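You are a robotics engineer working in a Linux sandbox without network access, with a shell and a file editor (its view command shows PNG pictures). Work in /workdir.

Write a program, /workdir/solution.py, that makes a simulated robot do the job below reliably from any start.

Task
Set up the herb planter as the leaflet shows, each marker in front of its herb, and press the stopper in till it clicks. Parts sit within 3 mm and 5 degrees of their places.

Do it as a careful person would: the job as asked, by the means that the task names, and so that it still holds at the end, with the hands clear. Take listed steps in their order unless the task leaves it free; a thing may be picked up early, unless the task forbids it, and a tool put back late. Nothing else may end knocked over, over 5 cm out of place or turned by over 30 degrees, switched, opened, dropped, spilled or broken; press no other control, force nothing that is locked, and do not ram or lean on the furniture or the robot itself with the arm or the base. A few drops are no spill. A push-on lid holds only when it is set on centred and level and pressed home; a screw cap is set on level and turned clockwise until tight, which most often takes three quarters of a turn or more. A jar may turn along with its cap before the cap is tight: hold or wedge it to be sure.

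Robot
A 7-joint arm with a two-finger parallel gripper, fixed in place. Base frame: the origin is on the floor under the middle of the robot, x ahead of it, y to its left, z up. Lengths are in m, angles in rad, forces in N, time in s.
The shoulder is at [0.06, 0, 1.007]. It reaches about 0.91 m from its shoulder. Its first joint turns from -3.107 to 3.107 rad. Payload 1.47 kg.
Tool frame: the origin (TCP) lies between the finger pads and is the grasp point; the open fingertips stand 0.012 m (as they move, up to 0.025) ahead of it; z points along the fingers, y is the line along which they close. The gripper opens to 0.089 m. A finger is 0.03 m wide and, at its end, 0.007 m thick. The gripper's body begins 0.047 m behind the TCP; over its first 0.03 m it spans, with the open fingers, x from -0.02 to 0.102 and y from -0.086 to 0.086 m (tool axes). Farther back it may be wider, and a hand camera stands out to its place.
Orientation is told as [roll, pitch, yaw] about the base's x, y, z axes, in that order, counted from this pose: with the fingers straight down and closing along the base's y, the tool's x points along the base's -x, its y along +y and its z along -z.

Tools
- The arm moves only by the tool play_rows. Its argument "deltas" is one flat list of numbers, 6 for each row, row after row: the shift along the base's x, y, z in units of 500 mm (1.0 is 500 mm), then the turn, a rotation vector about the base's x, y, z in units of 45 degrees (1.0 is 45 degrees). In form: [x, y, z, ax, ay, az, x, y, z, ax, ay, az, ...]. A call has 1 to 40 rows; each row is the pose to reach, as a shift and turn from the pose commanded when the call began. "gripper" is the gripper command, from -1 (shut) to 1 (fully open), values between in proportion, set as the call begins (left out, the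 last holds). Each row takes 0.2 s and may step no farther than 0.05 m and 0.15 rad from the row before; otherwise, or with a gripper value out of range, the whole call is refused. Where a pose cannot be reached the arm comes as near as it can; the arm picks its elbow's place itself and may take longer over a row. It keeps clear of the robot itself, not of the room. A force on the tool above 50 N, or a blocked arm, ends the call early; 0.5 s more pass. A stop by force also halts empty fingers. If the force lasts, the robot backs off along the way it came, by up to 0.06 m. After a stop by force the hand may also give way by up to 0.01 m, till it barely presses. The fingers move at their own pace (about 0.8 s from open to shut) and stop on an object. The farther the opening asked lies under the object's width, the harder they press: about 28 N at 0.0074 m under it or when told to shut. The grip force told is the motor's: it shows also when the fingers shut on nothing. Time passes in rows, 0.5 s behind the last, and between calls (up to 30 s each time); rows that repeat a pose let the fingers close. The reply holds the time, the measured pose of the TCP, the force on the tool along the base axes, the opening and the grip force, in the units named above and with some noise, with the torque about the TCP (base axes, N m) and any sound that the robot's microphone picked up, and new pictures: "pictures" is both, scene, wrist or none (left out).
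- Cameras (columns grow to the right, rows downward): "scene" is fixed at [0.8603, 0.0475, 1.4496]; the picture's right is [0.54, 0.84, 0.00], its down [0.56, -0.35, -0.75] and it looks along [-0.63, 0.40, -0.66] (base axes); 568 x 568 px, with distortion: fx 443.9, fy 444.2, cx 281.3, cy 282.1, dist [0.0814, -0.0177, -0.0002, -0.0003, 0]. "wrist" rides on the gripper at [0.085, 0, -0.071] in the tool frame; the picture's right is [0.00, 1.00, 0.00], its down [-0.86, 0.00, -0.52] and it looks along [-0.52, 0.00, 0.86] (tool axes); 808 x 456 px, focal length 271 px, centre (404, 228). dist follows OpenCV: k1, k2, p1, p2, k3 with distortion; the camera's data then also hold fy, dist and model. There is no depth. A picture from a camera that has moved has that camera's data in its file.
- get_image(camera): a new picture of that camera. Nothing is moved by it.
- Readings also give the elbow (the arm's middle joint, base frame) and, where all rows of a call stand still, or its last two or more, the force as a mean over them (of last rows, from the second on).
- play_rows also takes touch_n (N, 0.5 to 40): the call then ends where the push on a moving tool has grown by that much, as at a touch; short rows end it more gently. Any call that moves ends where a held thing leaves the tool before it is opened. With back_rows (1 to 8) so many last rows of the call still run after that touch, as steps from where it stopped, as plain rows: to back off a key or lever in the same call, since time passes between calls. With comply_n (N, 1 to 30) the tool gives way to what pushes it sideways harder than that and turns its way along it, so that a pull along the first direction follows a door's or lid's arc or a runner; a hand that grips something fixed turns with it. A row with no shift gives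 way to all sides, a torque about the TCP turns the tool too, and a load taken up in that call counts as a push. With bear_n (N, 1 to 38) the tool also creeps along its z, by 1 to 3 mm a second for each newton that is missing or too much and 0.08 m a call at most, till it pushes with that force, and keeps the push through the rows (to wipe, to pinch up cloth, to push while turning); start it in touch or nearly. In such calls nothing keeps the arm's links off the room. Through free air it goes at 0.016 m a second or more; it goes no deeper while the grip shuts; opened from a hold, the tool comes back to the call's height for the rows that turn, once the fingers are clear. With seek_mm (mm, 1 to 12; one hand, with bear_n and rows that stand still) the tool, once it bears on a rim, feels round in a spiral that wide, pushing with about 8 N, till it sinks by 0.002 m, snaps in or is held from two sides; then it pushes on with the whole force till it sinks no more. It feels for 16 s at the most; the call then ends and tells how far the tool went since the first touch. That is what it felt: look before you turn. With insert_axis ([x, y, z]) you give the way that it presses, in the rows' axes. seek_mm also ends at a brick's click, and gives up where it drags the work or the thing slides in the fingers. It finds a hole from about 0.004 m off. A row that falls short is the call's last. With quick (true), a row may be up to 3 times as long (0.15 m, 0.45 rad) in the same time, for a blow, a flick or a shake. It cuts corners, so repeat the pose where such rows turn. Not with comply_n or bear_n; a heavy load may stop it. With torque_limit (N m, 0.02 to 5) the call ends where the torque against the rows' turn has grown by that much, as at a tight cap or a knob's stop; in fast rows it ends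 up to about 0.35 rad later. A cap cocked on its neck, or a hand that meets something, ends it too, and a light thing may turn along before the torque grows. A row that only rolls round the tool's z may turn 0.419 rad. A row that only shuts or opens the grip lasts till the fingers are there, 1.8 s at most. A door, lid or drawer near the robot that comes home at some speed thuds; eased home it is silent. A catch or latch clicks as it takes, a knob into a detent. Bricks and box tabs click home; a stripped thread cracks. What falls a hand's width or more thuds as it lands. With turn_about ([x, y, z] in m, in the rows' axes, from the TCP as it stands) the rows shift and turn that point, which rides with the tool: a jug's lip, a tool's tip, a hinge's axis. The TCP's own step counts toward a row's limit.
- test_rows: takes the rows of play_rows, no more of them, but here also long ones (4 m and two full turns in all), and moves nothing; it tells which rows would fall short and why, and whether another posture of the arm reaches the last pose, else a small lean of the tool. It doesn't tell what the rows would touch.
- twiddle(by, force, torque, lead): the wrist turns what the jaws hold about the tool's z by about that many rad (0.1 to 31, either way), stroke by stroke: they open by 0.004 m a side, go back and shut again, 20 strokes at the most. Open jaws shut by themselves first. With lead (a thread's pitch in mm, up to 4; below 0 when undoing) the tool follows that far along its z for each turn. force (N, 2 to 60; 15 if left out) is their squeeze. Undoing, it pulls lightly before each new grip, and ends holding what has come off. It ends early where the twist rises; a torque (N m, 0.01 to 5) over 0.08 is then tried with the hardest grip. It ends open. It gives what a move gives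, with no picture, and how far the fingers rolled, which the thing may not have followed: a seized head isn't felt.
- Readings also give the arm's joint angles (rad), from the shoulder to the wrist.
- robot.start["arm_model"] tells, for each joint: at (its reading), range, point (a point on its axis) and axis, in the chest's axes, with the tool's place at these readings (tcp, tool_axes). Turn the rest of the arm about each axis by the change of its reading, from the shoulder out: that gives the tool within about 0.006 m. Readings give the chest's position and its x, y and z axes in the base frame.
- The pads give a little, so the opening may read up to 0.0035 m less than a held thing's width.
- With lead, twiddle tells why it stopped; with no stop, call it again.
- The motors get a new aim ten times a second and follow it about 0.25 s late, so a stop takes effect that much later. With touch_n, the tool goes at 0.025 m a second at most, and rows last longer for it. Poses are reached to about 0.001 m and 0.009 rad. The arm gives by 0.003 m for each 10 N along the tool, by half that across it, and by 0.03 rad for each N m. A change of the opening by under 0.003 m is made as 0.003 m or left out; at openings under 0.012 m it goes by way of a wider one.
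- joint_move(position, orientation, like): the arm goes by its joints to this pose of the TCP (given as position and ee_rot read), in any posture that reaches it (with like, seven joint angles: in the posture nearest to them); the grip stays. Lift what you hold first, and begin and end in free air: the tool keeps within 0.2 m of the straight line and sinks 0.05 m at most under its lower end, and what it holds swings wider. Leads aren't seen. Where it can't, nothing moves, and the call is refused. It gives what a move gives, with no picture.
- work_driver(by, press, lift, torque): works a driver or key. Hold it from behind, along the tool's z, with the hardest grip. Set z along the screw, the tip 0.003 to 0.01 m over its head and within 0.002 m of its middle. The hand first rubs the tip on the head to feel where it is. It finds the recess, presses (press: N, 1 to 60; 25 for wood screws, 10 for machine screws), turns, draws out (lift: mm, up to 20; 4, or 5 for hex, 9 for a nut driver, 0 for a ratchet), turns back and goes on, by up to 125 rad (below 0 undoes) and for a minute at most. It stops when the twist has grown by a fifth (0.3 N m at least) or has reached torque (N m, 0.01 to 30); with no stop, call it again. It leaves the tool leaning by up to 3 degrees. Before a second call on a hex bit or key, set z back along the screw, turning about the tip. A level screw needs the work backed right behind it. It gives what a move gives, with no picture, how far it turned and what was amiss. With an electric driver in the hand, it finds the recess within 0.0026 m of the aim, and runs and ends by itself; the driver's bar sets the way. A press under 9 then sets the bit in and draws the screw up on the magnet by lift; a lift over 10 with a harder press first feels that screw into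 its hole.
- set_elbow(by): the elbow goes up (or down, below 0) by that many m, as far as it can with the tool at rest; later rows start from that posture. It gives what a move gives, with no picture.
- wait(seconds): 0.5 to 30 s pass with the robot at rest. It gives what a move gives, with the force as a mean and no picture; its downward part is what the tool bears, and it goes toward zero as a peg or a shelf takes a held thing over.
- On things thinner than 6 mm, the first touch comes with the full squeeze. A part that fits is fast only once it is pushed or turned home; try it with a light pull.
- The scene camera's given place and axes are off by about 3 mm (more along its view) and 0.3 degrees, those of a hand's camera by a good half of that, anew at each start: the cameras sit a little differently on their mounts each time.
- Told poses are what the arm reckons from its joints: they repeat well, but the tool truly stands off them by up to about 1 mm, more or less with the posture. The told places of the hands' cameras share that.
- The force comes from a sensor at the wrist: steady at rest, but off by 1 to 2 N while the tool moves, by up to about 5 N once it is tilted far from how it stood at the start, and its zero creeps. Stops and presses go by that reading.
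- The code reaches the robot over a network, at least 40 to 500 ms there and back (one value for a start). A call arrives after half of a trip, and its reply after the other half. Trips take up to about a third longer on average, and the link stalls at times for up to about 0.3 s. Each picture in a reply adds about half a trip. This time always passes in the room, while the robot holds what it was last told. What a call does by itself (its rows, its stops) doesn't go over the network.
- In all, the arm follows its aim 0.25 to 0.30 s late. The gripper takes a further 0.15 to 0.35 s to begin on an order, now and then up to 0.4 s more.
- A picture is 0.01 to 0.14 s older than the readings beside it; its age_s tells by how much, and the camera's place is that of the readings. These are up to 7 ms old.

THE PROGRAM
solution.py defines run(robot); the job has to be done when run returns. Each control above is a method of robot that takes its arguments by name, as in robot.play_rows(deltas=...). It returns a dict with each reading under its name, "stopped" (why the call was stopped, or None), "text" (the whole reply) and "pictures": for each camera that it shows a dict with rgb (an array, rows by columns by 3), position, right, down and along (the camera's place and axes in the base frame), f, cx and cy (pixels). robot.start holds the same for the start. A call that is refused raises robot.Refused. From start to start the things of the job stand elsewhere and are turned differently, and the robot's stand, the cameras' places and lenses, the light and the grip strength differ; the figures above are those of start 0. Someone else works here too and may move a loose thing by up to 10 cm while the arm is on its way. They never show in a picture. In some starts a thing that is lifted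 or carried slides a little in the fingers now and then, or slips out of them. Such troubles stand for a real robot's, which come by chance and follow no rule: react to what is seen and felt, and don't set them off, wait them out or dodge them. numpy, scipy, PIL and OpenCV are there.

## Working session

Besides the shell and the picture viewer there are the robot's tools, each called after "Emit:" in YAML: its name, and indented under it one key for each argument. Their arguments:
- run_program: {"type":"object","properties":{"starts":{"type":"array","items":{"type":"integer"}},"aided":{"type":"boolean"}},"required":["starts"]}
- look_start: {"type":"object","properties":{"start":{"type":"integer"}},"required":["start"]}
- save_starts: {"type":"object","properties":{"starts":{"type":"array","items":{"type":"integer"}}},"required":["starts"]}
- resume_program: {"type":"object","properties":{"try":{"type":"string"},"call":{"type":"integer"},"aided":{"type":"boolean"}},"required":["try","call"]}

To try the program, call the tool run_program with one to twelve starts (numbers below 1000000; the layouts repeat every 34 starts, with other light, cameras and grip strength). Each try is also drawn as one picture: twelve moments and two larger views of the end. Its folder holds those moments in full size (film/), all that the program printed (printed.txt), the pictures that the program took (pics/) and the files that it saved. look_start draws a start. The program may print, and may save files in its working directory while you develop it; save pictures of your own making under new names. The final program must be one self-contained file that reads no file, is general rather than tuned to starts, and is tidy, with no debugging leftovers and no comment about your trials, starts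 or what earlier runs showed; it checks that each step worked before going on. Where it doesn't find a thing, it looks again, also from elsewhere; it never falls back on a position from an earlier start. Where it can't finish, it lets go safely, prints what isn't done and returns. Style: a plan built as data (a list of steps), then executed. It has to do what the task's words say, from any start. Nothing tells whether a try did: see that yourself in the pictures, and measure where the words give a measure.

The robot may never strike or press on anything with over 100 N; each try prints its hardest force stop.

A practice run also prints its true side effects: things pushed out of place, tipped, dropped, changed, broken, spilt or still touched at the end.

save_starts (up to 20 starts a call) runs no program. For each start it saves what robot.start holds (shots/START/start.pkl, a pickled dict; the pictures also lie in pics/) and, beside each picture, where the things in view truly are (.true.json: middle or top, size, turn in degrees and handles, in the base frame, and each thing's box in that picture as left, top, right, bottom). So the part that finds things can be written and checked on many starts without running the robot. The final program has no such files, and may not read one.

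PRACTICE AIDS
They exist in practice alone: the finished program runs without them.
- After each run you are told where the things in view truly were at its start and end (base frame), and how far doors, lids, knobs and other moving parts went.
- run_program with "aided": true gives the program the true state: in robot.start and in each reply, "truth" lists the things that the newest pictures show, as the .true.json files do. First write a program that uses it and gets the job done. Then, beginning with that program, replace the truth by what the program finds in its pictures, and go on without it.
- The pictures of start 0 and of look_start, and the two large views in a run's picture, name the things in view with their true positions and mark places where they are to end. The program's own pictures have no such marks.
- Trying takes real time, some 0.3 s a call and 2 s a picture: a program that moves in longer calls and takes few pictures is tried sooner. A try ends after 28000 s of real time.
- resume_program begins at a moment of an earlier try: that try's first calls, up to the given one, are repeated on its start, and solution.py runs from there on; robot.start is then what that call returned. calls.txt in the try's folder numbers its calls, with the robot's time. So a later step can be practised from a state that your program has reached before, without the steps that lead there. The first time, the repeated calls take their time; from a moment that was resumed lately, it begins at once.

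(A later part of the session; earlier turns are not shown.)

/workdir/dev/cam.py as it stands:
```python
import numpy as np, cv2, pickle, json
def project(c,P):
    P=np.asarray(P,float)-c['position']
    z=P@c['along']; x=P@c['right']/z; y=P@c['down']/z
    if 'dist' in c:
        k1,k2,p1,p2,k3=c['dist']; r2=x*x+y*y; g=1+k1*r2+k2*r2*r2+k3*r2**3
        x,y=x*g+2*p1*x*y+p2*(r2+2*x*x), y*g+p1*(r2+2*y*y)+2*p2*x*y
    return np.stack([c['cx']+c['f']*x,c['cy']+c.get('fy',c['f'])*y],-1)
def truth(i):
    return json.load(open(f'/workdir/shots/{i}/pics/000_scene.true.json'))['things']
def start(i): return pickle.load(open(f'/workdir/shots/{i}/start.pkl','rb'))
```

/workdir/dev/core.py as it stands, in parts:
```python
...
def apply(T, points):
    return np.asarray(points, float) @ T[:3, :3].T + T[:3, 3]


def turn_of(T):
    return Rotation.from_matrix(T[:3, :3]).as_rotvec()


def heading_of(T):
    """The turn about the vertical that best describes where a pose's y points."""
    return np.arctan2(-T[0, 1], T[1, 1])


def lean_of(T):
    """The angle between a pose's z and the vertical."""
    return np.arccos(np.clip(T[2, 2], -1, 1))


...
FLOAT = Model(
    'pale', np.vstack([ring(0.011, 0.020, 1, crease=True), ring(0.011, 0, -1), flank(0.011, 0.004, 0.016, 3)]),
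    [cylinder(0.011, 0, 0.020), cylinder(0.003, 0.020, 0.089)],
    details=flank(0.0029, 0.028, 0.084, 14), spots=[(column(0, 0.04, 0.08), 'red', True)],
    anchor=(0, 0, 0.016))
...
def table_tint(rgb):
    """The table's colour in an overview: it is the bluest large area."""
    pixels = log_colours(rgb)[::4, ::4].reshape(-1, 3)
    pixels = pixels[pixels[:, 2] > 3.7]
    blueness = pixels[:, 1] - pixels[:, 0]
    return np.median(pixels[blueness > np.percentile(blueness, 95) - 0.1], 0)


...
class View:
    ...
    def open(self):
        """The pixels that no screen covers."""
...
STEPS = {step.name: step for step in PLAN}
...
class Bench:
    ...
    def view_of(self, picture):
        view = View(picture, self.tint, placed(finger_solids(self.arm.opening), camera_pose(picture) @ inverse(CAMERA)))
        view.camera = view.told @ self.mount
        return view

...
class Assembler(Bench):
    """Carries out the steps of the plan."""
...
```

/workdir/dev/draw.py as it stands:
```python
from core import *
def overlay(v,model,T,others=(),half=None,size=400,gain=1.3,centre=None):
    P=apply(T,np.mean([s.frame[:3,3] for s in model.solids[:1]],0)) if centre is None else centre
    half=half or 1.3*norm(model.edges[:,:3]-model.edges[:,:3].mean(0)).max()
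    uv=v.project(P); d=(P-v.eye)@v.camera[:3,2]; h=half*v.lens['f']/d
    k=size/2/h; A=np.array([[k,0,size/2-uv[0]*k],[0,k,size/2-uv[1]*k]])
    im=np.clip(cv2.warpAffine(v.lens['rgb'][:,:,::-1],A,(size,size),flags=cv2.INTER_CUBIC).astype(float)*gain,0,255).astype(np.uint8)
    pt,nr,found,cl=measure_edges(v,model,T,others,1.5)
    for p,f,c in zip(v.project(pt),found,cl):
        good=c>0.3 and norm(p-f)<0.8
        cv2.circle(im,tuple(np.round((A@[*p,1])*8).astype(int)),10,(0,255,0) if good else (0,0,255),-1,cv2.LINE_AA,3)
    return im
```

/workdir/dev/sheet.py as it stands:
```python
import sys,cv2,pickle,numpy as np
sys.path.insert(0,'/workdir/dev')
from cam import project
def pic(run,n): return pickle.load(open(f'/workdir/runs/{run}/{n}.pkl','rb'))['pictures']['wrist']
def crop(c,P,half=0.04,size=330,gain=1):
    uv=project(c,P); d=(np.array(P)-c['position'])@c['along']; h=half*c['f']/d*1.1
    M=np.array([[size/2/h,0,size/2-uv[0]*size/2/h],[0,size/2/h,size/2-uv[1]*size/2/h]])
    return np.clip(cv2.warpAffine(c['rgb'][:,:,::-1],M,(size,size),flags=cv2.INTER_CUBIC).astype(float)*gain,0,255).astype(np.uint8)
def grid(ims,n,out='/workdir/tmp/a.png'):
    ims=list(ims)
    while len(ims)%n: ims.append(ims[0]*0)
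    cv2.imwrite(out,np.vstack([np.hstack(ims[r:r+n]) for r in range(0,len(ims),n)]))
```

```bash
cd /workdir && cut -c1-220 runs/013_start7/log.txt; ls runs/013_start7 runs/013_start7/pics | head -30
```

```text
[c0 p1 t0]       search planter 2 ['0.91 [387. 406. 740.] h136.8 l0.0'] 1.0s
[c11 p5 t19]       search planter 4 ['0.94 [387. 406. 740.] h136.8 l0.0'] 1.9s
[c11 p5 t19]       search leaflet 4 ['0.77 [532.9 609.9 740. ] h-35.0 l0.0'] 4.3s
[c11 p5 t19]       fit leaflet 4 q0.81 n64 [539.2 614.2 740. ] h-35.4 l0.0 d [2.7 7.1 0. ] r[ 0.   0.  -0.4] 
[c11 p5 t19]       search float 4 ['0.66 [495.  206.9 740. ] h-0.0 l0.0'] 1.7s
[c11 p5 t19]       search deck 4 ['0.94 [283.5 301.5 740. ] h-41.4 l0.0'] 5.7s
[c11 p5 t19]       search rosemary cup 4 ['0.70 [ 99. 442. 740.] h-0.0 l0.0'] 0.6s
[c11 p5 t19]       search rosemary cup 4 ['0.70 [ 99. 442. 740.] h-0.0 l0.0', '0.64 [304.5 611.5 740. ] h-0.0 l0.0'] 0.6s
[c11 p5 t19]       search rosemary cup 4 ['0.70 [ 99. 442. 740.] h-0.0 l0.0', '0.64 [304.5 611.5 740. ] h-0.0 l0.0', '0.51 [493.5 493.  740. ] h-0.0 l0.0'] 0.5s
[c11 p5 t19]       search rosemary seedling 4 ['0.00 [ 448.9 -220.2  740. ] h-0.0 l0.0'] 0.2s
[c11 p5 t19]       search basil seedling 4 ['0.00 [420.8 130.4 740. ] h-0.0 l0.0'] 0.2s
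[c11 p5 t19]       search thyme seedling 4 ['0.00 [ 448.9 -220.2  740. ] h-0.0 l0.0'] 0.2s
[c11 p5 t19]       search rosemary marker 4 ['0.36 [567.  205.4 744. ] h56.2 l0.0'] 0.8s
[c11 p5 t19]       search basil marker 4 ['0.51 [482.6  95.7 744. ] h48.7 l0.0'] 1.1s
[c11 p5 t19]       search thyme marker 4 ['0.63 [525.7 149.1 744. ] h52.5 l0.0'] 1.4s
[c11 p5 t19]       search filler neck 4 ['0.79 [686.6 140.5 740. ] h-0.0 l0.0'] 1.5s
[c11 p5 t19]       search stopper 4 ['0.62 [654.8 363.2 740. ] h-0.0 l0.0'] 0.2s
[c22 p9 t65]       search rosemary seedling 4 ['0.60 [143.3 552.2 740. ] h-0.0 l0.0'] 0.3s
[c22 p9 t65]       search basil seedling 4 ['0.66 [100.1 627.3 740. ] h-0.0 l0.0'] 0.2s
[c22 p9 t65]       search thyme seedling 4 ['0.42 [227.6 666.6 740. ] h-0.0 l0.0'] 0.2s
[c23 p9 t71]    travel ('[288.5 277.  930. ] h101.7 l0.0', [0.67, -0.34, 0.2, 2.48, 0.08, 0.99, 2.18]) 3.5s
[c25 p10 t76]    travel ('[308.3 304.8 930. ] h-172.4 l0.0', [0.82, -0.21, 0.07, 2.37, 0.02, 0.98, 0.74]) 2.7s
[c27 p11 t82]    travel ('[279.4 326.2 930. ] h-80.7 l0.0', [1.04, -0.21, -0.06, 2.37, -0.01, 0.98, -0.74]) 3.3s
[c29 p12 t87]    travel ('[258.6 299.2 930. ] h5.2 l0.0', [1.23, -0.34, -0.23, 2.48, -0.09, 0.99, -2.18]) 2.5s
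[c30 p13 t88]       fit deck 1 q0.90 n251 [282.6 301.4 739.7] h-41.4 l0.0 d [-0.5 -0.7 -0.3] r[0. 0. 0.] TRUE d[ 2.4 -0.3  0.3] yaw -42.0 tilt 0
[c30 p13 t88]       fit deck 4 q0.93 n1014 [284.2 300.6 740. ] h-41.4 l0.0 d [1.7 0.6 0. ] r[-0. -0. -0.] TRUE d[0.8 0.4 0. ] yaw -42.0 tilt 0
[c30 p13 t88]    calibrate ('[-1.1  1.4  0.3] r[-0.1  0.   0.1]', array([-0.9,  0.1,  0.9])) 21.5s
[c31 p13 t91]    travel ('[387. 471. 930.] h-4.8 l0.0', [1.16, 0.39, -0.23, 1.65, 0.1, 1.12, -2.16]) 2.3s
[c32 p14 t92]       fit planter 1 q0.93 n73 [384.3 406.3 740. ] h136.9 l0.0 d [2.2 1.6 0. ] r[0.  0.  0.1] TRUE d[ 1.7 -0.3 -0.5] yaw -43.0 tilt 0
[c32 p14 t92]    orient_planter [384.3 406.3 740. ] h-43.1 l0.0 4.9s
[c32 p14 t92] ==  float
[c32 p14 t92]    choose_grasp ('float', 0.006, '[495.  206.9 828.8] h90.0 l0.0', [0.48, 0.44, 0.83, 2.01, 0.0, -0.0, 0.0]) 4.2s
[c33 p14 t99]    set_opening (0.03, 0.03) 3.6s
[c36 p14 t111]    travel ('[495.  206.9 882. ] h90.0 l0.0', [1.48, 0.3, -1.09, 2.11, 0.34, 0.91, 1.76]) 9.7s
[c37 p15 t112]       fit float 1 q0.92 n76 [494.  207.5 740. ] h89.6 l0.0 d [0.6 1.  0. ] r[ 0.   0.  -0.4] TRUE d[ 1.  -0.5 -0.5] yaw -23.0 tilt 0
[c39 p15 t115]    lower ('15.7', 4, '[494.1 207.5 866.2] h89.4 l0.3', [-0.1, -0.1, 0.0]) 1.0s
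[c40 p16 t116]       fit float 1 q0.79 n76 [494.1 207.7 740. ] h89.4 l0.0 d [ 0.2 -0.1  0. ] r[ 0.   0.  -0.3] TRUE d[ 0.9 -0.7 -0.5] yaw -23.0 tilt 0
[c40 p16 t116]       search float 1 ['0.89 [494.  207.5 740. ] h89.6 l0.0'] 0.0s
[c40 p16 t116]       fit float 1 q0.79 n76 [494.1 207.7 740. ] h89.4 l0.0 d [ 0.2 -0.1  0. ] r[ 0.   0.  -0.3] TRUE d[ 0.9 -0.7 -0.5] yaw -23.0 tilt 0
[c42 p16 t120]    lower ('37.5', 4, '[493.7 207.  828.5] h89.3 l0.6', [-0.3, -0.1, -0.2]) 1.8s
[c43 p16 t122]    set_opening (0, 0.006) 1.6s
[c44 p17 t122]       fit float 1 q0.89 n54 [493.1 207.8 740. ] h89.4 l0.0 d [0.1 1.  0. ] r[ 0. -0. -0.] TRUE d[ 1.9 -0.8  0.5] yaw -23.0 tilt 0
[c47 p17 t133]    travel ('[483.1 355.7 945.6] h136.9 l0.5', [1.29, 0.37, -0.69, 1.72, 0.26, 1.15, 1.28]) 6.3s
[c48 p18 t134]       fit float 1 q0.51 n55 [481.4 356.  857. ] h136.9 l0.3 d [0.1 0.1 0. ] r[ 0. -0.  0.] TRUE d[ 1.7 -0.8  0.5] yaw 24.0 tilt 0
[c48 p18 t134]       fit float 1 q0.75 n54 [480.  357.  855.6] h136.9 l2.5 d [ 1.7  0.2 -1.4] r[ 0.1 -2.4 -0. ] TRUE d[ 1.6 -0.6  2. ] yaw 24.0 tilt 0
[c48 p18 t134]       fit float 1 q0.75 n54 [479.5 357.4 854.2] h136.9 l2.3 d [2.4 0.3 1.3] r[ 0.1 -2.2 -0. ] TRUE d[ 2.2 -1.1  3.3] yaw 24.0 tilt 0
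[c48 p18 t134]       fit float 1 q0.74 n54 [478.9 357.9 852.5] h136.9 l2.1 d [3.2 0.3 3.5] r[ 0.2 -2.  -0. ] TRUE d[ 2.9 -1.8  5.1] yaw 24.0 tilt 0
[c48 p18 t134]    SLID float [ 2.4  0.3 -2.7] r[ 0.1 -2.2 -0. ]
[c48 p18 t134]       fit planter 1 q0.72 n49 [383.3 406.  740. ] h-43.1 l0.0 d [-0.5 -0.9  0. ] r[0.  0.  0.1] TRUE d[ 2.7 -0.  -0.5] yaw -43.0 tilt 0
[c48 p18 t134]       search planter 1 ['0.71 [384.3 406.3 740. ] h-44.9 l0.0', '0.52 [420.3 370.3 740. ] h135.1 l0.0'] 0.5s
[c48 p18 t134]       fit planter 1 q0.70 n49 [383.2 406.  740. ] h-43.1 l0.0 d [-0.5 -0.9  0. ] r[0.  0.  1.9] TRUE d[ 2.8 -0.  -0.5] yaw -43.0 tilt 0
[c48 p18 t134]       fit planter 1 q0.53 n61 [420.8 370.9 740. ] h-43.0 l0.0 d [-0.   0.8  0. ] r[0.  0.  1.9] TRUE d[-34.8  35.1  -0.5] yaw -43.0 tilt 0
[c51 p18 t142]    travel ('[384.4 340.9 960. ] h-133.6 l0.4', [1.29, 0.02, -0.48, 2.04, 0.0, 1.09, 0.0]) 10.4s
[c52 p19 t144]       fit planter 1 q0.78 n88 [384.3 405.6 740. ] h-43.0 l0.0 d [ 0.5 -0.5  0. ] r[0.  0.  0.1] TRUE d[ 1.7  0.4 -0.5] yaw -43.0 tilt 0
[c52 p19 t144]       search planter 1 ['0.96 [381.3 406.3 740. ] h-44.9 l0.0', '0.56 [426.3 361.3 740. ] h135.1 l0.0'] 0.7s
[c52 p19 t144]       fit planter 1 q0.80 n88 [384.3 405.6 740. ] h-43.0 l0.0 d [2.7 1.6 0. ] r[0.  0.  1.9] TRUE d[ 1.7  0.4 -0.5] yaw -43.0 tilt 0
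[c52 p19 t144]       fit planter 1 q0.19 n88 [425.9 363.5 740. ] h-44.5 l0.0 d [-1.8  1.3  0. ] r[0.  0.  0.4] TRUE d[-39.9  42.5  -0.5] yaw -43.0 tilt 0
[c54 p19 t148]    travel ('[481.4 355.4 948.4] h-133.0 l2.0', [1.14, 0.3, -0.49, 1.77, 0.16, 1.08, -0.23]) 4.7s
[c55 p20 t149]       fit float 1 q0.73 n54 [482.7 355.  856.6] h-132.8 l0.2 d [-0.  -0.1  0. ] r[-0.  0.  0.] TRUE d[2.2 0.9 2.9] yaw 115.0 tilt 2
[c55 p20 t149]       fit float 1 q0.88 n55 [483.3 356.  859.3] h-132.8 l0.5 d [-1.2 -0.3  2.6] r[-0.1 -0.4 -0. ] TRUE d[ 1.4 -0.2  0.2] yaw 115.0 tilt 2
[c55 p20 t149]       fit float 1 q0.86 n54 [483.1 355.7 858.5] h-132.8 l0.5 d [-0.8 -0.3  5.8] r[-0.1 -0.4 -0. ] TRUE d[1.6 0.1 1. ] yaw 115.0 tilt 2
[c55 p20 t149]       fit float 1 q0.88 n54 [482.6 355.1 856.8] h-132.8 l0.3 d [-0.1 -0.2  8.2] r[-0.1 -0.1 -0. ] TRUE d[2.2 0.7 2.7] yaw 115.0 tilt 2
[c55 p20 t149]    SLID float [-1.2 -0.3  2.6] r[-0.1 -0.4 -0. ]
[c55 p20 t149]       fit planter 1 q0.67 n80 [384.5 405.  740. ] h-43.0 l0.0 d [ 0.5 -0.3  0. ] r[ 0.  0. -0.] TRUE d[ 1.5  1.  -0.5] yaw -43.0 tilt 0
[c55 p20 t149]       search planter 1 ['0.90 [378.3 402.6 740. ] h-43.0 l0.0', '0.62 [351.3 429.6 740. ] h-41.2 l0.0'] 0.7s
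[c55 p20 t149]       fit planter 1 q0.35 n77 [380.5 400.7 740. ] h-42.8 l0.0 d [2.9 0.1 0. ] r[0.  0.  0.1] TRUE d[ 5.5  5.3 -0.5] yaw -43.0 tilt 0
[c55 p20 t149]       fit planter 1 q0.19 n82 [351.6 431.  740. ] h-40.4 l0.0 d [-0.7  1.3  0. ] r[0.  0.  0.8] TRUE d[ 34.4 -25.   -0.5] yaw -43.0 tilt 0
[c57 p21 t154]       fit float 1 q0.78 n55 [482.6 354.5 761.6] h-133.3 l0.1 d [-0.1  0.  -0. ] r[0. 0. 0.] TRUE d[ 0.4 -0.5 -0.1] yaw 115.0 tilt 3
[c57 p21 t154]       fit float 1 q0.75 n55 [482.1 353.9 760.2] h-133.3 l0.1 d [ 0.7  0.1 -1.4] r[ 0.  -0.2 -0. ] TRUE d[0.9 0.  1.3] yaw 115.0 tilt 3
[c57 p21 t154]       fit float 1 q0.72 n56 [480.3 352.  757.8] h-133.3 l3.7 d [3.3 0.1 0.2] r[ 0.  -3.7 -0. ] TRUE d[ 0.7 -0.1  3.8] yaw 115.0 tilt 3
[c57 p21 t154]       fit float 1 q0.68 n56 [479.3 350.8 755.6] h-133.3 l4.8 d [4.9 0.2 2. ] r[ 0.1 -4.9 -0. ] TRUE d[1.2 0.5 6. ] yaw 115.0 tilt 3
[c57 p21 t154]       fit planter 1 q0.71 n59 [383.9 405.5 740. ] h-43.1 l0.0 d [-0.7 -0.   0. ] r[ 0.   0.  -0.1] TRUE d[ 2.1  0.5 -0.5] yaw -43.0 tilt 0
[c57 p21 t154]       search planter 1 ['0.76 [381.5 399.  740. ] h-41.2 l0.0', '0.60 [351.5 426.  740. ] h-39.4 l0.0'] 0.8s
[c57 p21 t154]       fit planter 1 q0.26 n59 [380.2 400.8 740. ] h-42.4 l0.0 d [-2.2  0.5  0. ] r[ 0.   0.  -1.2] TRUE d[ 5.8  5.2 -0.5] yaw -43.0 tilt 0
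[c57 p21 t154]       fit planter 1 q0.13 n55 [352.7 427.3 740. ] h-39.3 l0.0 d [0.2 1.8 0. ] r[0.  0.  0.1] TRUE d[ 33.3 -21.3  -0.5] yaw -43.0 tilt 0
[c57 p21 t154]    line_up (False, '[ 0.1  0.2 17.1] r[-0.   0.1 -0.3]') 6.6s
[c59 p21 t158]    travel ('[480.5 353.5 945.8] h-133.0 l2.4', [1.14, 0.28, -0.5, 1.8, 0.15, 1.06, -0.23]) 5.3s
[c60 p22 t159]       fit float 1 q0.85 n55 [482.3 354.7 857. ] h-132.8 l0.1 d [ 0. -0.  0.] r[-0. -0.  0.] TRUE d[ 0.8 -0.7 -0.5] yaw 115.0 tilt 3
[c60 p22 t159]       fit planter 1 q0.75 n80 [384.2 405.3 740. ] h-43.1 l0.0 d [-0.4 -0.   0. ] r[ 0.   0.  -0.1] TRUE d[ 1.8  0.7 -0.5] yaw -43.0 tilt 0
[c60 p22 t159]       search planter 1 ['0.90 [384.5 399.  740. ] h-43.0 l0.0', '0.67 [351.5 432.  740. ] h-41.2 l0.0'] 0.8s
[c60 p22 t159]       fit planter 1 q0.75 n80 [384.2 405.2 740. ] h-43.1 l0.0 d [-4.5  4.4  0. ] r[ 0.   0.  -0.2] TRUE d[ 1.8  0.8 -0.5] yaw -43.0 tilt 0
[c60 p22 t159]       fit planter 1 q0.32 n82 [352.5 435.  740. ] h-43.0 l0.0 d [-1.2  3.   0. ] r[ 0.   0.  -1.8] TRUE d[ 33.5 -29.   -0.5] yaw -43.0 tilt 0
[c62 p23 t164]       fit float 1 q0.77 n55 [482.3 354.4 761.6] h-133.3 l0.0 d [ 0.  0. -0.] r[ 0.  0. -0.] TRUE d[ 0.7 -0.4 -0.1] yaw 115.0 tilt 3
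[c62 p23 t164]       fit float 1 q0.72 n54 [481.6 353.7 760.3] h-133.3 l0.6 d [ 1.   0.  -1.3] r[-0.  -0.6 -0. ] TRUE d[1.  0.  1.2] yaw 115.0 tilt 3
[c62 p23 t164]       fit float 1 q0.75 n55 [479.7 351.7 757.4] h-133.3 l3.8 d [ 3.7 -0.  -0.2] r[-0.  -3.8 -0. ] TRUE d[1.2 0.2 4.2] yaw 115.0 tilt 3
[c62 p23 t164]       fit float 1 q0.79 n56 [478.8 350.8 755.2] h-133.3 l4.3 d [ 5.  -0.1  1.6] r[-0.1 -4.3 -0. ] TRUE d[1.9 0.8 6.4] yaw 115.0 tilt 3
[c62 p23 t164]       fit planter 1 q0.75 n59 [383.8 405.1 740. ] h-43.1 l0.0 d [-0.1 -0.4  0. ] r[0.  0.  0.1] TRUE d[ 2.2  0.9 -0.5] yaw -43.0 tilt 0
[c62 p23 t164]       search planter 1 ['0.80 [378.2 402.2 740. ] h-41.3 l0.0', '0.62 [351.2 426.2 740. ] h-41.3 l0.0'] 0.7s
[c62 p23 t164]       fit planter 1 q0.34 n59 [382.5 403.  740. ] h-41.5 l0.0 d [2.7 3.5 0. ] r[ 0.   0.  -0.1] TRUE d[ 3.5  3.  -0.5] yaw -43.0 tilt 0
[c62 p23 t164]       fit planter 1 q0.12 n54 [351.9 427.2 740. ] h-40.3 l0.0 d [-0.   1.2  0. ] r[0.  0.  1.1] TRUE d[ 34.1 -21.2  -0.5] yaw -43.0 tilt 0
[c62 p23 t164]    line_up (False, '[-0.   0.3 17.1] r[-0.   0.  -0.1]') 6.3s
[c64 p23 t168]    travel ('[480.  353.5 945.8] h-133.1 l2.4', [1.15, 0.28, -0.5, 1.8, 0.15, 1.06, -0.22]) 5.3s
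[c65 p24 t169]       fit float 1 q0.91 n55 [482.  354.5 856.7] h-133.3 l0.0 d [ 0. -0.  0.] r[-0. -0.  0.] TRUE d[ 1.  -0.5 -0.2] yaw 115.0 tilt 3
[c65 p24 t169]       fit planter 1 q0.68 n80 [384.4 405.4 740. ] h-43.1 l0.0 d [0.1 0.3 0. ] r[ 0.  0. -0.] TRUE d[ 1.6  0.6 -0.5] yaw -43.0 tilt 0
[c65 p24 t169]       search planter 1 ['0.92 [384.2 399.2 740. ] h-43.1 l0.0', '0.65 [354.2 429.2 740. ] h-41.3 l0.0'] 0.7s
[c65 p24 t169]       fit planter 1 q0.41 n77 [380.7 401.4 740. ] h-43.4 l0.0 d [-4.  -0.8  0. ] r[ 0.   0.  -0.2] TRUE d[ 5.3  4.6 -0.5] yaw -43.0 tilt 0
[c65 p24 t169]       fit planter 1 q0.23 n82 [352.9 431.6 740. ] h-40.8 l0.0 d [-2.5  0.9  0. ] r[0.  0.  0.5] TRUE d[ 33.1 -25.6  -0.5] yaw -43.0 tilt 0
[c67 p25 t173]       fit float 1 q0.65 n55 [482.1 355.3 761.7] h-132.8 l0.1 d [-0.1  0.1 -0.1] r[ 0.  0. -0.] TRUE d[ 0.8 -0.4 -1.2] yaw 118.0 tilt 2
[c67 p25 t173]       fit float 1 q0.73 n56 [481.1 354.2 758.8] h-132.8 l1.0 d [ 1.4  0.2 -2.9] r[ 0.1 -0.8 -0. ] TRUE d[1.4 0.3 1.7] yaw 118.0 tilt 2
[c67 p25 t173]       fit float 1 q0.70 n56 [480.2 353.3 757.3] h-132.8 l2.0 d [ 2.6  0.1 -0.4] r[ 0.  -1.8 -0. ] TRUE d[1.7 0.6 3.2] yaw 118.0 tilt 2
[c67 p25 t173]       fit float 1 q0.71 n55 [478.3 351.3 754.3] h-132.9 l5.1 d [5.5 0.1 0.6] r[ 0. -5. -0.] TRUE d[2.  0.8 6.4] yaw 118.0 tilt 2
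[c67 p25 t173]       fit planter 1 q0.76 n60 [383.9 405.2 740. ] h-43.1 l0.0 d [-0.3 -0.4  0. ] r[0.  0.  0.1] TRUE d[ 2.1  0.8 -0.5] yaw -43.0 tilt 0
[c67 p25 t173]       search planter 1 ['0.75 [381.4 399.4 740. ] h-41.3 l0.0', '0.62 [351.4 423.4 740. ] h-41.3 l0.0'] 0.7s
[c67 p25 t173]       fit planter 1 q0.31 n60 [382.1 402.9 740. ] h-41.8 l0.0 d [-1.8  3.1  0. ] r[ 0.   0.  -0.5] TRUE d[ 3.9  3.1 -0.5] yaw -43.0 tilt 0
[c67 p25 t173]       fit planter 1 q0.05 n51 [351.3 423.3 740. ] h-41.5 l0.0 d [-0.  -0.1  0. ] r[ 0.   0.  -0.2] TRUE d[ 34.7 -17.3  -0.5] yaw -43.0 tilt 0
[c67 p25 t173]    line_up (False, '[-0.2 -0.7 17.2] r[-0.  -0.1  0.3]') 6.3s
[c67 p25 t173] TROUBLE the planter does not stay in one place ['run', 'do', 'place']
runs/013_start7:
calls.txt
film
film.png
log.txt
pics
printed.txt
solution.py
states.pkl

runs/013_start7/pics:
000_scene.json
000_scene.png
000_wrist.json
000_wrist.png
004_wrist.json
004_wrist.png
006_wrist.json
006_wrist.png
010_wrist.json
010_wrist.png
014_wrist.json
014_wrist.png
019_wrist.json
019_wrist.png
021_wrist.json
021_wrist.png
025_wrist.json
025_wrist.png
029_wrist.json
```

```bash
cd /workdir && cat > dev/replay.py <<'E'
from core import *
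from draw import overlay
from sheet import grid as sgrid
import pickle,glob,os,sys
np.set_printoptions(precision=2,suppress=True,linewidth=200)
def rundir(r): return sorted(glob.glob('/workdir/runs/%s*'%r))[0] if not os.path.isdir(str(r)) else r
def states(r):
    d=rundir(r); f=open(d+'/states.pkl','rb'); o=[None,None]
    try:
        while True: o.append(pickle.load(f))
    except EOFError: pass
    files=sorted(glob.glob(d+'/pics/*_wrist.png')); k=1
    for s in o[2:]:
        if 'wrist' in s['cams']: s['file']=files[k]; k+=1
    return o
class Fake:
    def __init__(s): s.start=pickle.load(open('/workdir/shots/0/start.pkl','rb'))
def job_at(s):
    j=Assembler(Fake()); j.arm.tool=s['tool']; j.arm.opening=s['opening']
    for k in ('mount','tint','planter','leaflet','held'): setattr(j,k,s[k])
    j.loose=dict(s['loose']); j.fitted=dict(s['fitted']); j.load=STEPS.get(s['load'])
    return j
def view(s,tint=None):
    j=job_at(s)
    if tint is not None: j.tint=tint
    return j.view_of(dict(s['cams']['wrist'],rgb=cv2.imread(s['file'])[:,:,::-1].copy()))
def P(T): return '%s h%.1f l%.1f'%(T[:3,3]*1000,np.degrees(heading_of(T)),np.degrees(lean_of(T)))
def E(T): return '%s r%s'%(T[:3,3]*1000,np.degrees(turn_of(T)))
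E
cat > tmp/a1.py <<'E'
from replay import *
S=states('013')
for i in range(2,10): print(i,table_tint(view(S[i]).lens['rgb']))
ims=[]
held=S[18]['held']
for i in (17,18,19,20,21):
    v=view(S[i]); T=S[i]['tool']@held
    ims.append(overlay(v,FLOAT,T,half=0.045,size=390,centre=apply(T,(0,0,0.03)),gain=1))
for i in (5,6,7): ims.append(cv2.resize(cv2.imread(S[i]['file']),(390,390)))
sgrid(ims,4)
E
dev/py tmp/a1.py
```

```text
2 [-0.13  0.13  4.55]
3 [-0.13  0.13  4.51]
4 [-0.13  0.13  4.74]
5 [-0.14  0.13  4.84]
6 [-0.13  0.13  4.53]
7 [-0.13  0.12  4.65]
8 [-0.14  0.13  4.85]
9 [-0.13  0.12  4.91]
```

View /workdir/tmp/a.png

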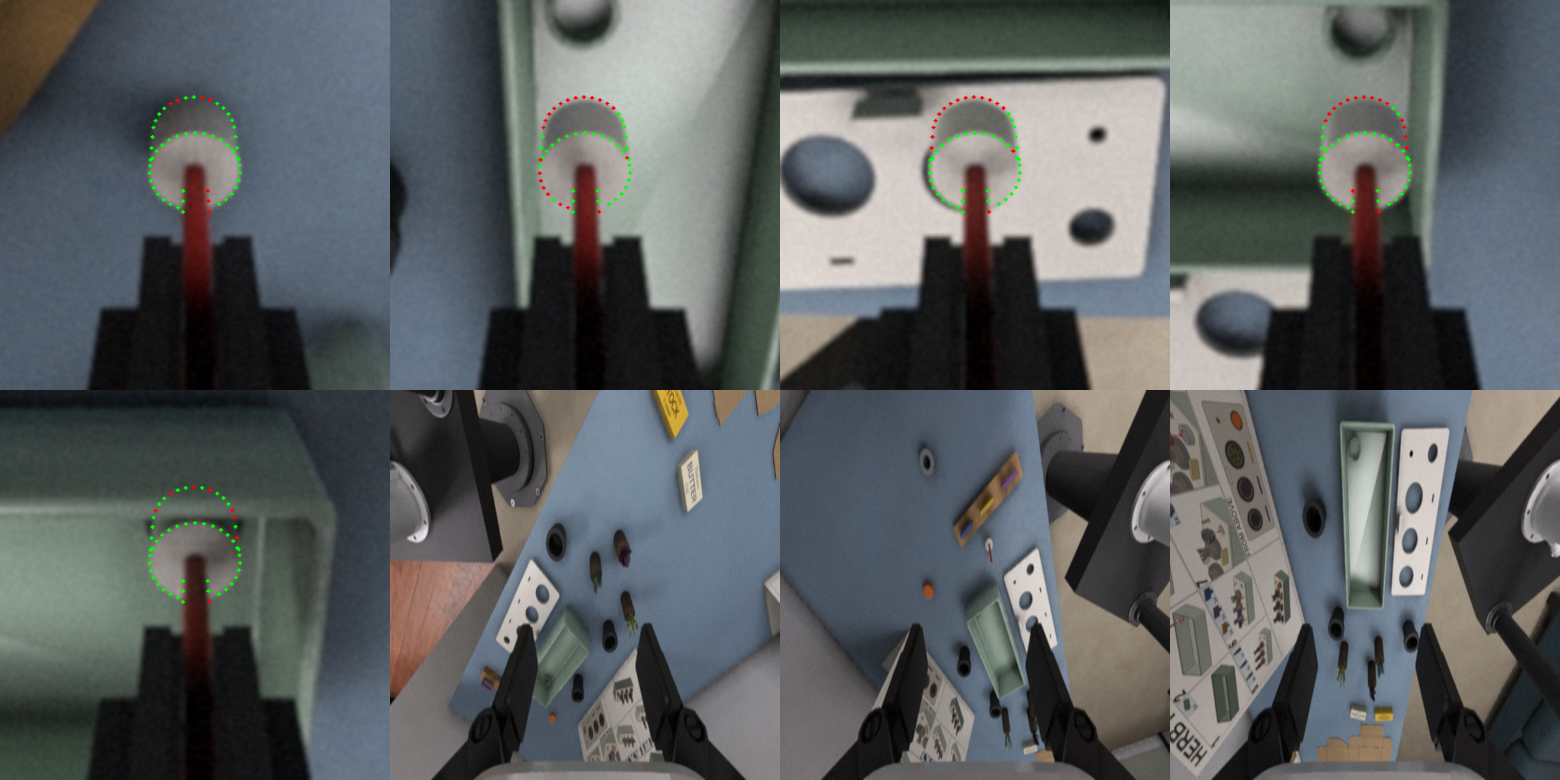

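```bash
cd /workdir && wc -l src/* && cat src/a_head.py src/b_models.py
```

```text
  144 src/a_head.py
  156 src/b_models.py
  321 src/c_vision.py
  217 src/d_arm.py
   54 src/e_plan.py
  447 src/f_job.py
   81 src/z_debug.py
 1420 total
"""Assembles the herb planter in the order of its leaflet.

Every part has a small edge model.  Parts are found by matching those models to the colours in the
pictures, and located finely by fitting the edges.  Each step of PLAN is then done in the same way:
find the part, grip it, measure how it sits in the fingers and where its seat is, lower it under force
control, let go and check the result.  Lengths are in m, angles in rad, poses are 4 x 4 matrices.
"""
from dataclasses import dataclass, field
from functools import lru_cache

import cv2
import numpy as np
from scipy.spatial.transform import Rotation

TABLE_Z = 0.74
UP = np.array([0.0, 0.0, 1.0])


# ---------------------------------------------------------------- geometry

def pose(shift=(0, 0, 0), turn=(0, 0, 0)):
    """The pose with this position and this rotation vector."""
    T = np.eye(4)
    T[:3, :3] = Rotation.from_rotvec(np.array(turn, float)).as_matrix()
    T[:3, 3] = shift
    return T


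def yawed(angle):
    return pose(turn=(0, 0, angle))


def pitched(angle):
    return pose(turn=(0, angle, 0))


def raised(T, height):
    return pose((0, 0, height)) @ T


def inverse(T):
    return np.linalg.inv(T)


def apply(T, points):
    return np.asarray(points, float) @ T[:3, :3].T + T[:3, 3]


def turn_of(T):
    return Rotation.from_matrix(T[:3, :3]).as_rotvec()


def heading_of(T):
    """The turn about the vertical that best describes where a pose's y points."""
    return np.arctan2(-T[0, 1], T[1, 1])


def lean_of(T):
    """The angle between a pose's z and the vertical."""
    return np.arccos(np.clip(T[2, 2], -1, 1))


def wrap(angle):
    return (angle + np.pi) % (2 * np.pi) - np.pi


def norm(vectors):
    return np.linalg.norm(vectors, axis=-1)


def apart(A, B):
    return norm(A[:3, 3] - B[:3, 3])


@dataclass
class Solid:
    """A box, or a cylinder along z, for the clearance and line-of-sight tests."""
    frame: np.ndarray
    half: np.ndarray
    round: bool = False

    def at(self, T):
        return Solid(T @ self.frame, self.half, self.round)

    def local(self, points):
        return (points - self.frame[:3, 3]) @ self.frame[:3, :3]

    def distance(self, points):
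        p = self.local(points)
        out = np.abs(p) - self.half
        if self.round:
            out = np.stack([norm(p[..., :2]) - self.half[0], out[..., 2]], -1)
        return norm(np.maximum(out, 0)) + np.minimum(out.max(-1), 0)

    def surface(self, spacing):
        """Points spread over the faces."""
        ticks = [np.linspace(-h, h, int(np.ceil(2 * h / spacing)) + 1) for h in self.half]
        p = np.stack(np.meshgrid(*ticks), -1).reshape(-1, 3)
        p = p[(np.abs(p) > self.half - 1e-9).any(1)]
        if self.round:
            p[:, :2] *= (np.abs(p[:, :2]).max(1) / (norm(p[:, :2]) + 1e-12))[:, None]
        return apply(self.frame, p)

    def hides(self, eye, points, margin):
        """Which points have this solid, grown by margin, between them and the eye."""
        start, half = self.local(eye), self.half + margin
        ray = self.local(points) - start + 1e-12
        a, b = (-half - start) / ray, (half - start) / ray
        enter, leave = np.minimum(a, b).max(-1), np.maximum(a, b).min(-1)
        if self.round:
            square = (ray[..., :2] ** 2).sum(-1)
            middle = -(ray[..., :2] @ start[:2]) / square
            spread = middle ** 2 - (start[:2] @ start[:2] - half[0] ** 2) / square
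            root = np.sqrt(np.maximum(spread, 0))
            enter, leave = np.maximum(enter, middle - root), np.minimum(leave, middle + root)
        return (enter < leave) & (enter < 1) & (leave > 0)


def box(length, width, z0, z1, x=0.0, y=0.0):
    return Solid(pose((x, y, (z0 + z1) / 2)), np.array([length, width, abs(z1 - z0)]) / 2)


def cylinder(radius, z0, z1, x=0.0, y=0.0):
    return Solid(pose((x, y, (z0 + z1) / 2)), np.array([radius, radius, (z1 - z0) / 2]), True)


def placed(solids, T):
    return [solid.at(T) for solid in solids]


def gaps(points, solids, within=0.03):
    """How near the points come to each solid; those that stay farther off than `within` may be left out."""
    middle = points.mean(0)
    span = norm(points - middle).max() + within
    return np.array([within] + [s.distance(points).min() for s in solids if s.distance(middle) < span])


def unhidden(eye, points, solids, margin=0.0):
    seen = np.ones(points.shape[:-1], bool)
    for solid in solids:
        seen &= ~solid.hides(eye, points, margin)
    return seen


# ---------------------------------------------------------------- the parts
# An edge sample is a row of 13 numbers: its point, its direction, the normals of the two faces that
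# meet there, and whether it also shows as a crease (else only where it is part of the outline).

def edge_rows(points, along, first, second, crease):
    columns = [np.broadcast_to(np.asarray(c, float), points.shape) for c in (points, along, first, second)]
    return np.hstack(columns + [np.full((len(points), 1), float(crease))])


def spokes(count, phase=0.0):
    angles = (np.arange(count) + phase) * 2 * np.pi / count
    return np.stack([np.cos(angles), np.sin(angles), 0 * angles], 1)


def ring(radius, z, face, count=32, centre=(0, 0), hole=False, crease=False):
    """A circular edge of a top (face 1) or bottom (face -1) face."""
    out = spokes(count)
    return edge_rows(out * radius + (*centre, z), np.cross(UP, out), face * UP, -out if hole else out, crease)


def flank(radius, z0, z1, levels):
    """The straight outlines of a cylinder."""
    return np.vstack([edge_rows(spokes(48) * radius + z * UP, UP, spokes(48, -0.5), spokes(48, 0.5), False)
                      for z in np.linspace(z0, z1, levels)])


def border(length, width, z, face, counts, inset, centre=(0, 0), hole=False, crease=False):
    """The four edges of a rectangular face, without its corners."""
    rows = []
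    for side, out in enumerate(spokes(4)):
        along = np.cross(UP, out)
        reach, span = ((length, width), (width, length))[side % 2]
        steps = np.linspace(inset - span / 2, span / 2 - inset, counts[1 - side % 2])[:, None]
        rows.append(edge_rows(out * reach / 2 + steps * along + (*centre, z), along, face * UP,
                              -out if hole else out, crease))
    return np.vstack(rows)


def corners(length, width, z0, z1, levels):
    """The four upright edges of a box."""
    heights = np.linspace(z0, z1, levels)[:, None] * UP
    return np.vstack([edge_rows(heights + (x * length / 2, y * width / 2, 0), UP, (x, 0, 0), (0, y, 0), False)
                      for x in (-1, 1) for y in (-1, 1)])


def rounded(rows, radius):
    """The same square edges, rounded off."""
    def normal(angle):
        return np.cos(angle) * rows[:, 6:9] + np.sin(angle) * rows[:, 9:12]

    centres = rows[:, :3] - radius * (rows[:, 6:9] + rows[:, 9:12])
    return np.vstack([edge_rows(centres + radius * normal(a), rows[:, 3:6], normal(a - np.pi / 12),
                                normal(a + np.pi / 12), False) for a in np.radians((15, 45, 75))])


def column(radius, z0, z1):
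    return np.vstack([spokes(4, k / 2) * radius + z * UP for k, z in enumerate(np.linspace(z0, z1, 3))])


@dataclass
class Model:
    """A part in its own frame: z up, the origin under its middle."""
    colour: str
    outline: np.ndarray                  # edges of the body that has this colour
    solids: list
    details: np.ndarray = None           # further edges, for the fine fit
    spots: list = field(default_factory=list)    # (points, colour, whether it is expected there)
    anchor: tuple = (0, 0, 0)            # a point that shows the colour
    symmetry: int = 0                    # equal positions in a full turn; 0 for a round part
    probe: float = 0.003                 # how far to each side of an edge colours are sampled
    shading: float = 1.0                 # weight of brightness against hue in an edge
    likeness: float = 0.4                # the least colour score that counts as a match

    @property
    def edges(self):
        return self.outline if self.details is None else np.vstack([self.outline, self.details])


CUP_HOLES = [(-0.095, 0.012), (-0.025, 0.012), (0.045, 0.012)]
MARKER_SLOTS = [(x, -0.040) for x, _ in CUP_HOLES]
FILLER_HOLE, FLOAT_HOLE, TAB = (0.106, -0.024), (0.106, 0.030), (0.010, 0.050)

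PLANTER = Model(
    'green', rounded(np.vstack([border(0.270, 0.115, 0.065, 1, (30, 14), 0.012),
                                border(0.270, 0.115, 0, -1, (30, 14), 0.012)]), 0.002),
    [box(0.270, 0.004, 0, 0.065, y=side * 0.0555) for side in (-1, 1)]
    + [box(0.004, 0.115, 0, 0.065, x=side * 0.133) for side in (-1, 1)]
    + [box(0.270, 0.115, 0, 0.0045), cylinder(0.0152, 0, 0.0175, *FLOAT_HOLE)],
    anchor=(0, 0, 0.05), symmetry=2, probe=0.008, shading=0.15, likeness=0.7)
DECK = Model(
    'white', np.vstack([border(0.270, 0.115, 0.013, 1, (30, 14), 0.010, crease=True)]
                       + [ring(0.0238, 0.013, 1, 32, c, hole=True, crease=True) for c in CUP_HOLES]),
    [box(0.270, 0.115, 0, 0.013), box(0.032, 0.008, 0.013, 0.034, *TAB)],
    details=np.vstack([ring(0.0122, 0.013, 1, 24, FILLER_HOLE, hole=True, crease=True),
                       ring(0.0046, 0.013, 1, 12, FLOAT_HOLE, hole=True, crease=True)]
                      + [border(0.0126, 0.0046, 0.013, 1, (4, 2), 0.0015, c, hole=True, crease=True)
                         for c in MARKER_SLOTS]),
    spots=[(np.array([(*c, 0.013) for c in CUP_HOLES + [FILLER_HOLE]]), 'white', False)],
    anchor=(-0.06, -0.022, 0.013), symmetry=1, probe=0.008, likeness=0.6)
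FLOAT = Model(
    'pale', np.vstack([ring(0.011, 0.020, 1, crease=True), ring(0.011, 0, -1), flank(0.011, 0.004, 0.016, 3)]),
    [cylinder(0.011, 0, 0.020), cylinder(0.003, 0.020, 0.089)],
    details=flank(0.0029, 0.028, 0.084, 14), spots=[(column(0, 0.04, 0.08), 'red', True)],
    anchor=(0, 0, 0.016))
CUP = Model(
    'black', np.vstack([ring(0.0275, 0.052, 1, 48, crease=True), ring(0.0275, 0.040, -1), ring(0.0205, 0, -1),
                        flank(0.0275, 0.043, 0.049, 2), flank(0.0233, 0.008, 0.035, 6)]),
    [cylinder(0.023, 0, 0.040), cylinder(0.0275, 0.040, 0.052)],
    details=ring(0.0204, 0.052, 1, hole=True, crease=True), spots=[(column(0.008, 0.050, 0.052), 'shade', True)],
    anchor=(0, 0, 0.045), probe=0.004, likeness=0.35)
NECK = Model(
    'grey', np.vstack([ring(0.0167, 0.0245, 1, 40, crease=True), ring(0.0168, 0.010, -1),
                       flank(0.0168, 0.013, 0.022, 3)]),
    [cylinder(0.0113, 0, 0.010), cylinder(0.0168, 0.010, 0.025)],
    details=ring(0.0089, 0.0245, 1, hole=True, crease=True),
    spots=[(column(0.003, 0.024, 0.025), 'dim', True), (spokes(12) * 0.013 + 0.025 * UP, 'dim', False)],
    anchor=(0.012, 0, 0.025))
STOPPER = Model(
    'orange', np.vstack([ring(0.0159, 0.0167, 1, 40), ring(0.016, 0.006, -1), flank(0.016, 0.008, 0.015, 3)]),
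    [cylinder(0.008, 0, 0.006), cylinder(0.016, 0.006, 0.019)],
    details=ring(0.0141, 0.019, 1, crease=True), anchor=(0, 0, 0.015))


def seedling(leaves):
    return Model(
        'brown', np.vstack([ring(0.0171, 0, -1), flank(0.018, 0.005, 0.053, 10)]),
        [cylinder(0.018, 0, 0.058), cylinder(0.019, 0.064, 0.102)], details=ring(0.018, 0.058, 1, crease=True),
        spots=[(column(0.004, 0.070, 0.084), leaves, True)], anchor=(0, 0, 0.025), probe=0.005, likeness=0.18)


def marker(colour):
    return Model(
        colour, np.vstack([border(0.0394, 0.0068, 0.0356, 1, (12, 3), 0.0015, crease=True),
                           border(0.0394, 0.0068, 0.014, -1, (12, 3), 0.0015),
                           corners(0.0394, 0.0068, 0.017, 0.033, 5)]),
        [box(0.011, 0.003, 0, 0.014), box(0.040, 0.007, 0.014, 0.036)],
        anchor=(0, 0, 0.033), symmetry=2, probe=0.0025, shading=0.4, likeness=0.25)


def leaflet():
    """The leaning card; its origin is the middle of its foot, and it faces along -y."""
    face = pose(turn=(np.radians(62), 0, 0)) @ pose((0, 0.15, 0))
    rows = border(0.42, 0.30, 0, 1, (24, 16), 0.01, crease=True)
    rows = rows[rows[:, 1] < 0.05]
    turned = [rows[:, k:k + 3] @ face[:3, :3].T for k in (3, 6, 9)]
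    return Model(
        'paper', np.hstack([apply(face, rows[:, :3]), *turned, rows[:, 12:]]),
        [box(0.42, 0.30, -0.10, 0).at(face)],
        spots=[(np.array([(x, -0.012, 0) for x in np.linspace(-0.2, 0.2, 15)]), 'table', True)],
        anchor=(0, 0.004, 0.008), symmetry=1, probe=0.012, likeness=0.5)


LEAFLET = leaflet()
HOLDER = box(0.040, 0.070, -0.004, 0.014)        # a marker's share of the bar that it comes in
```

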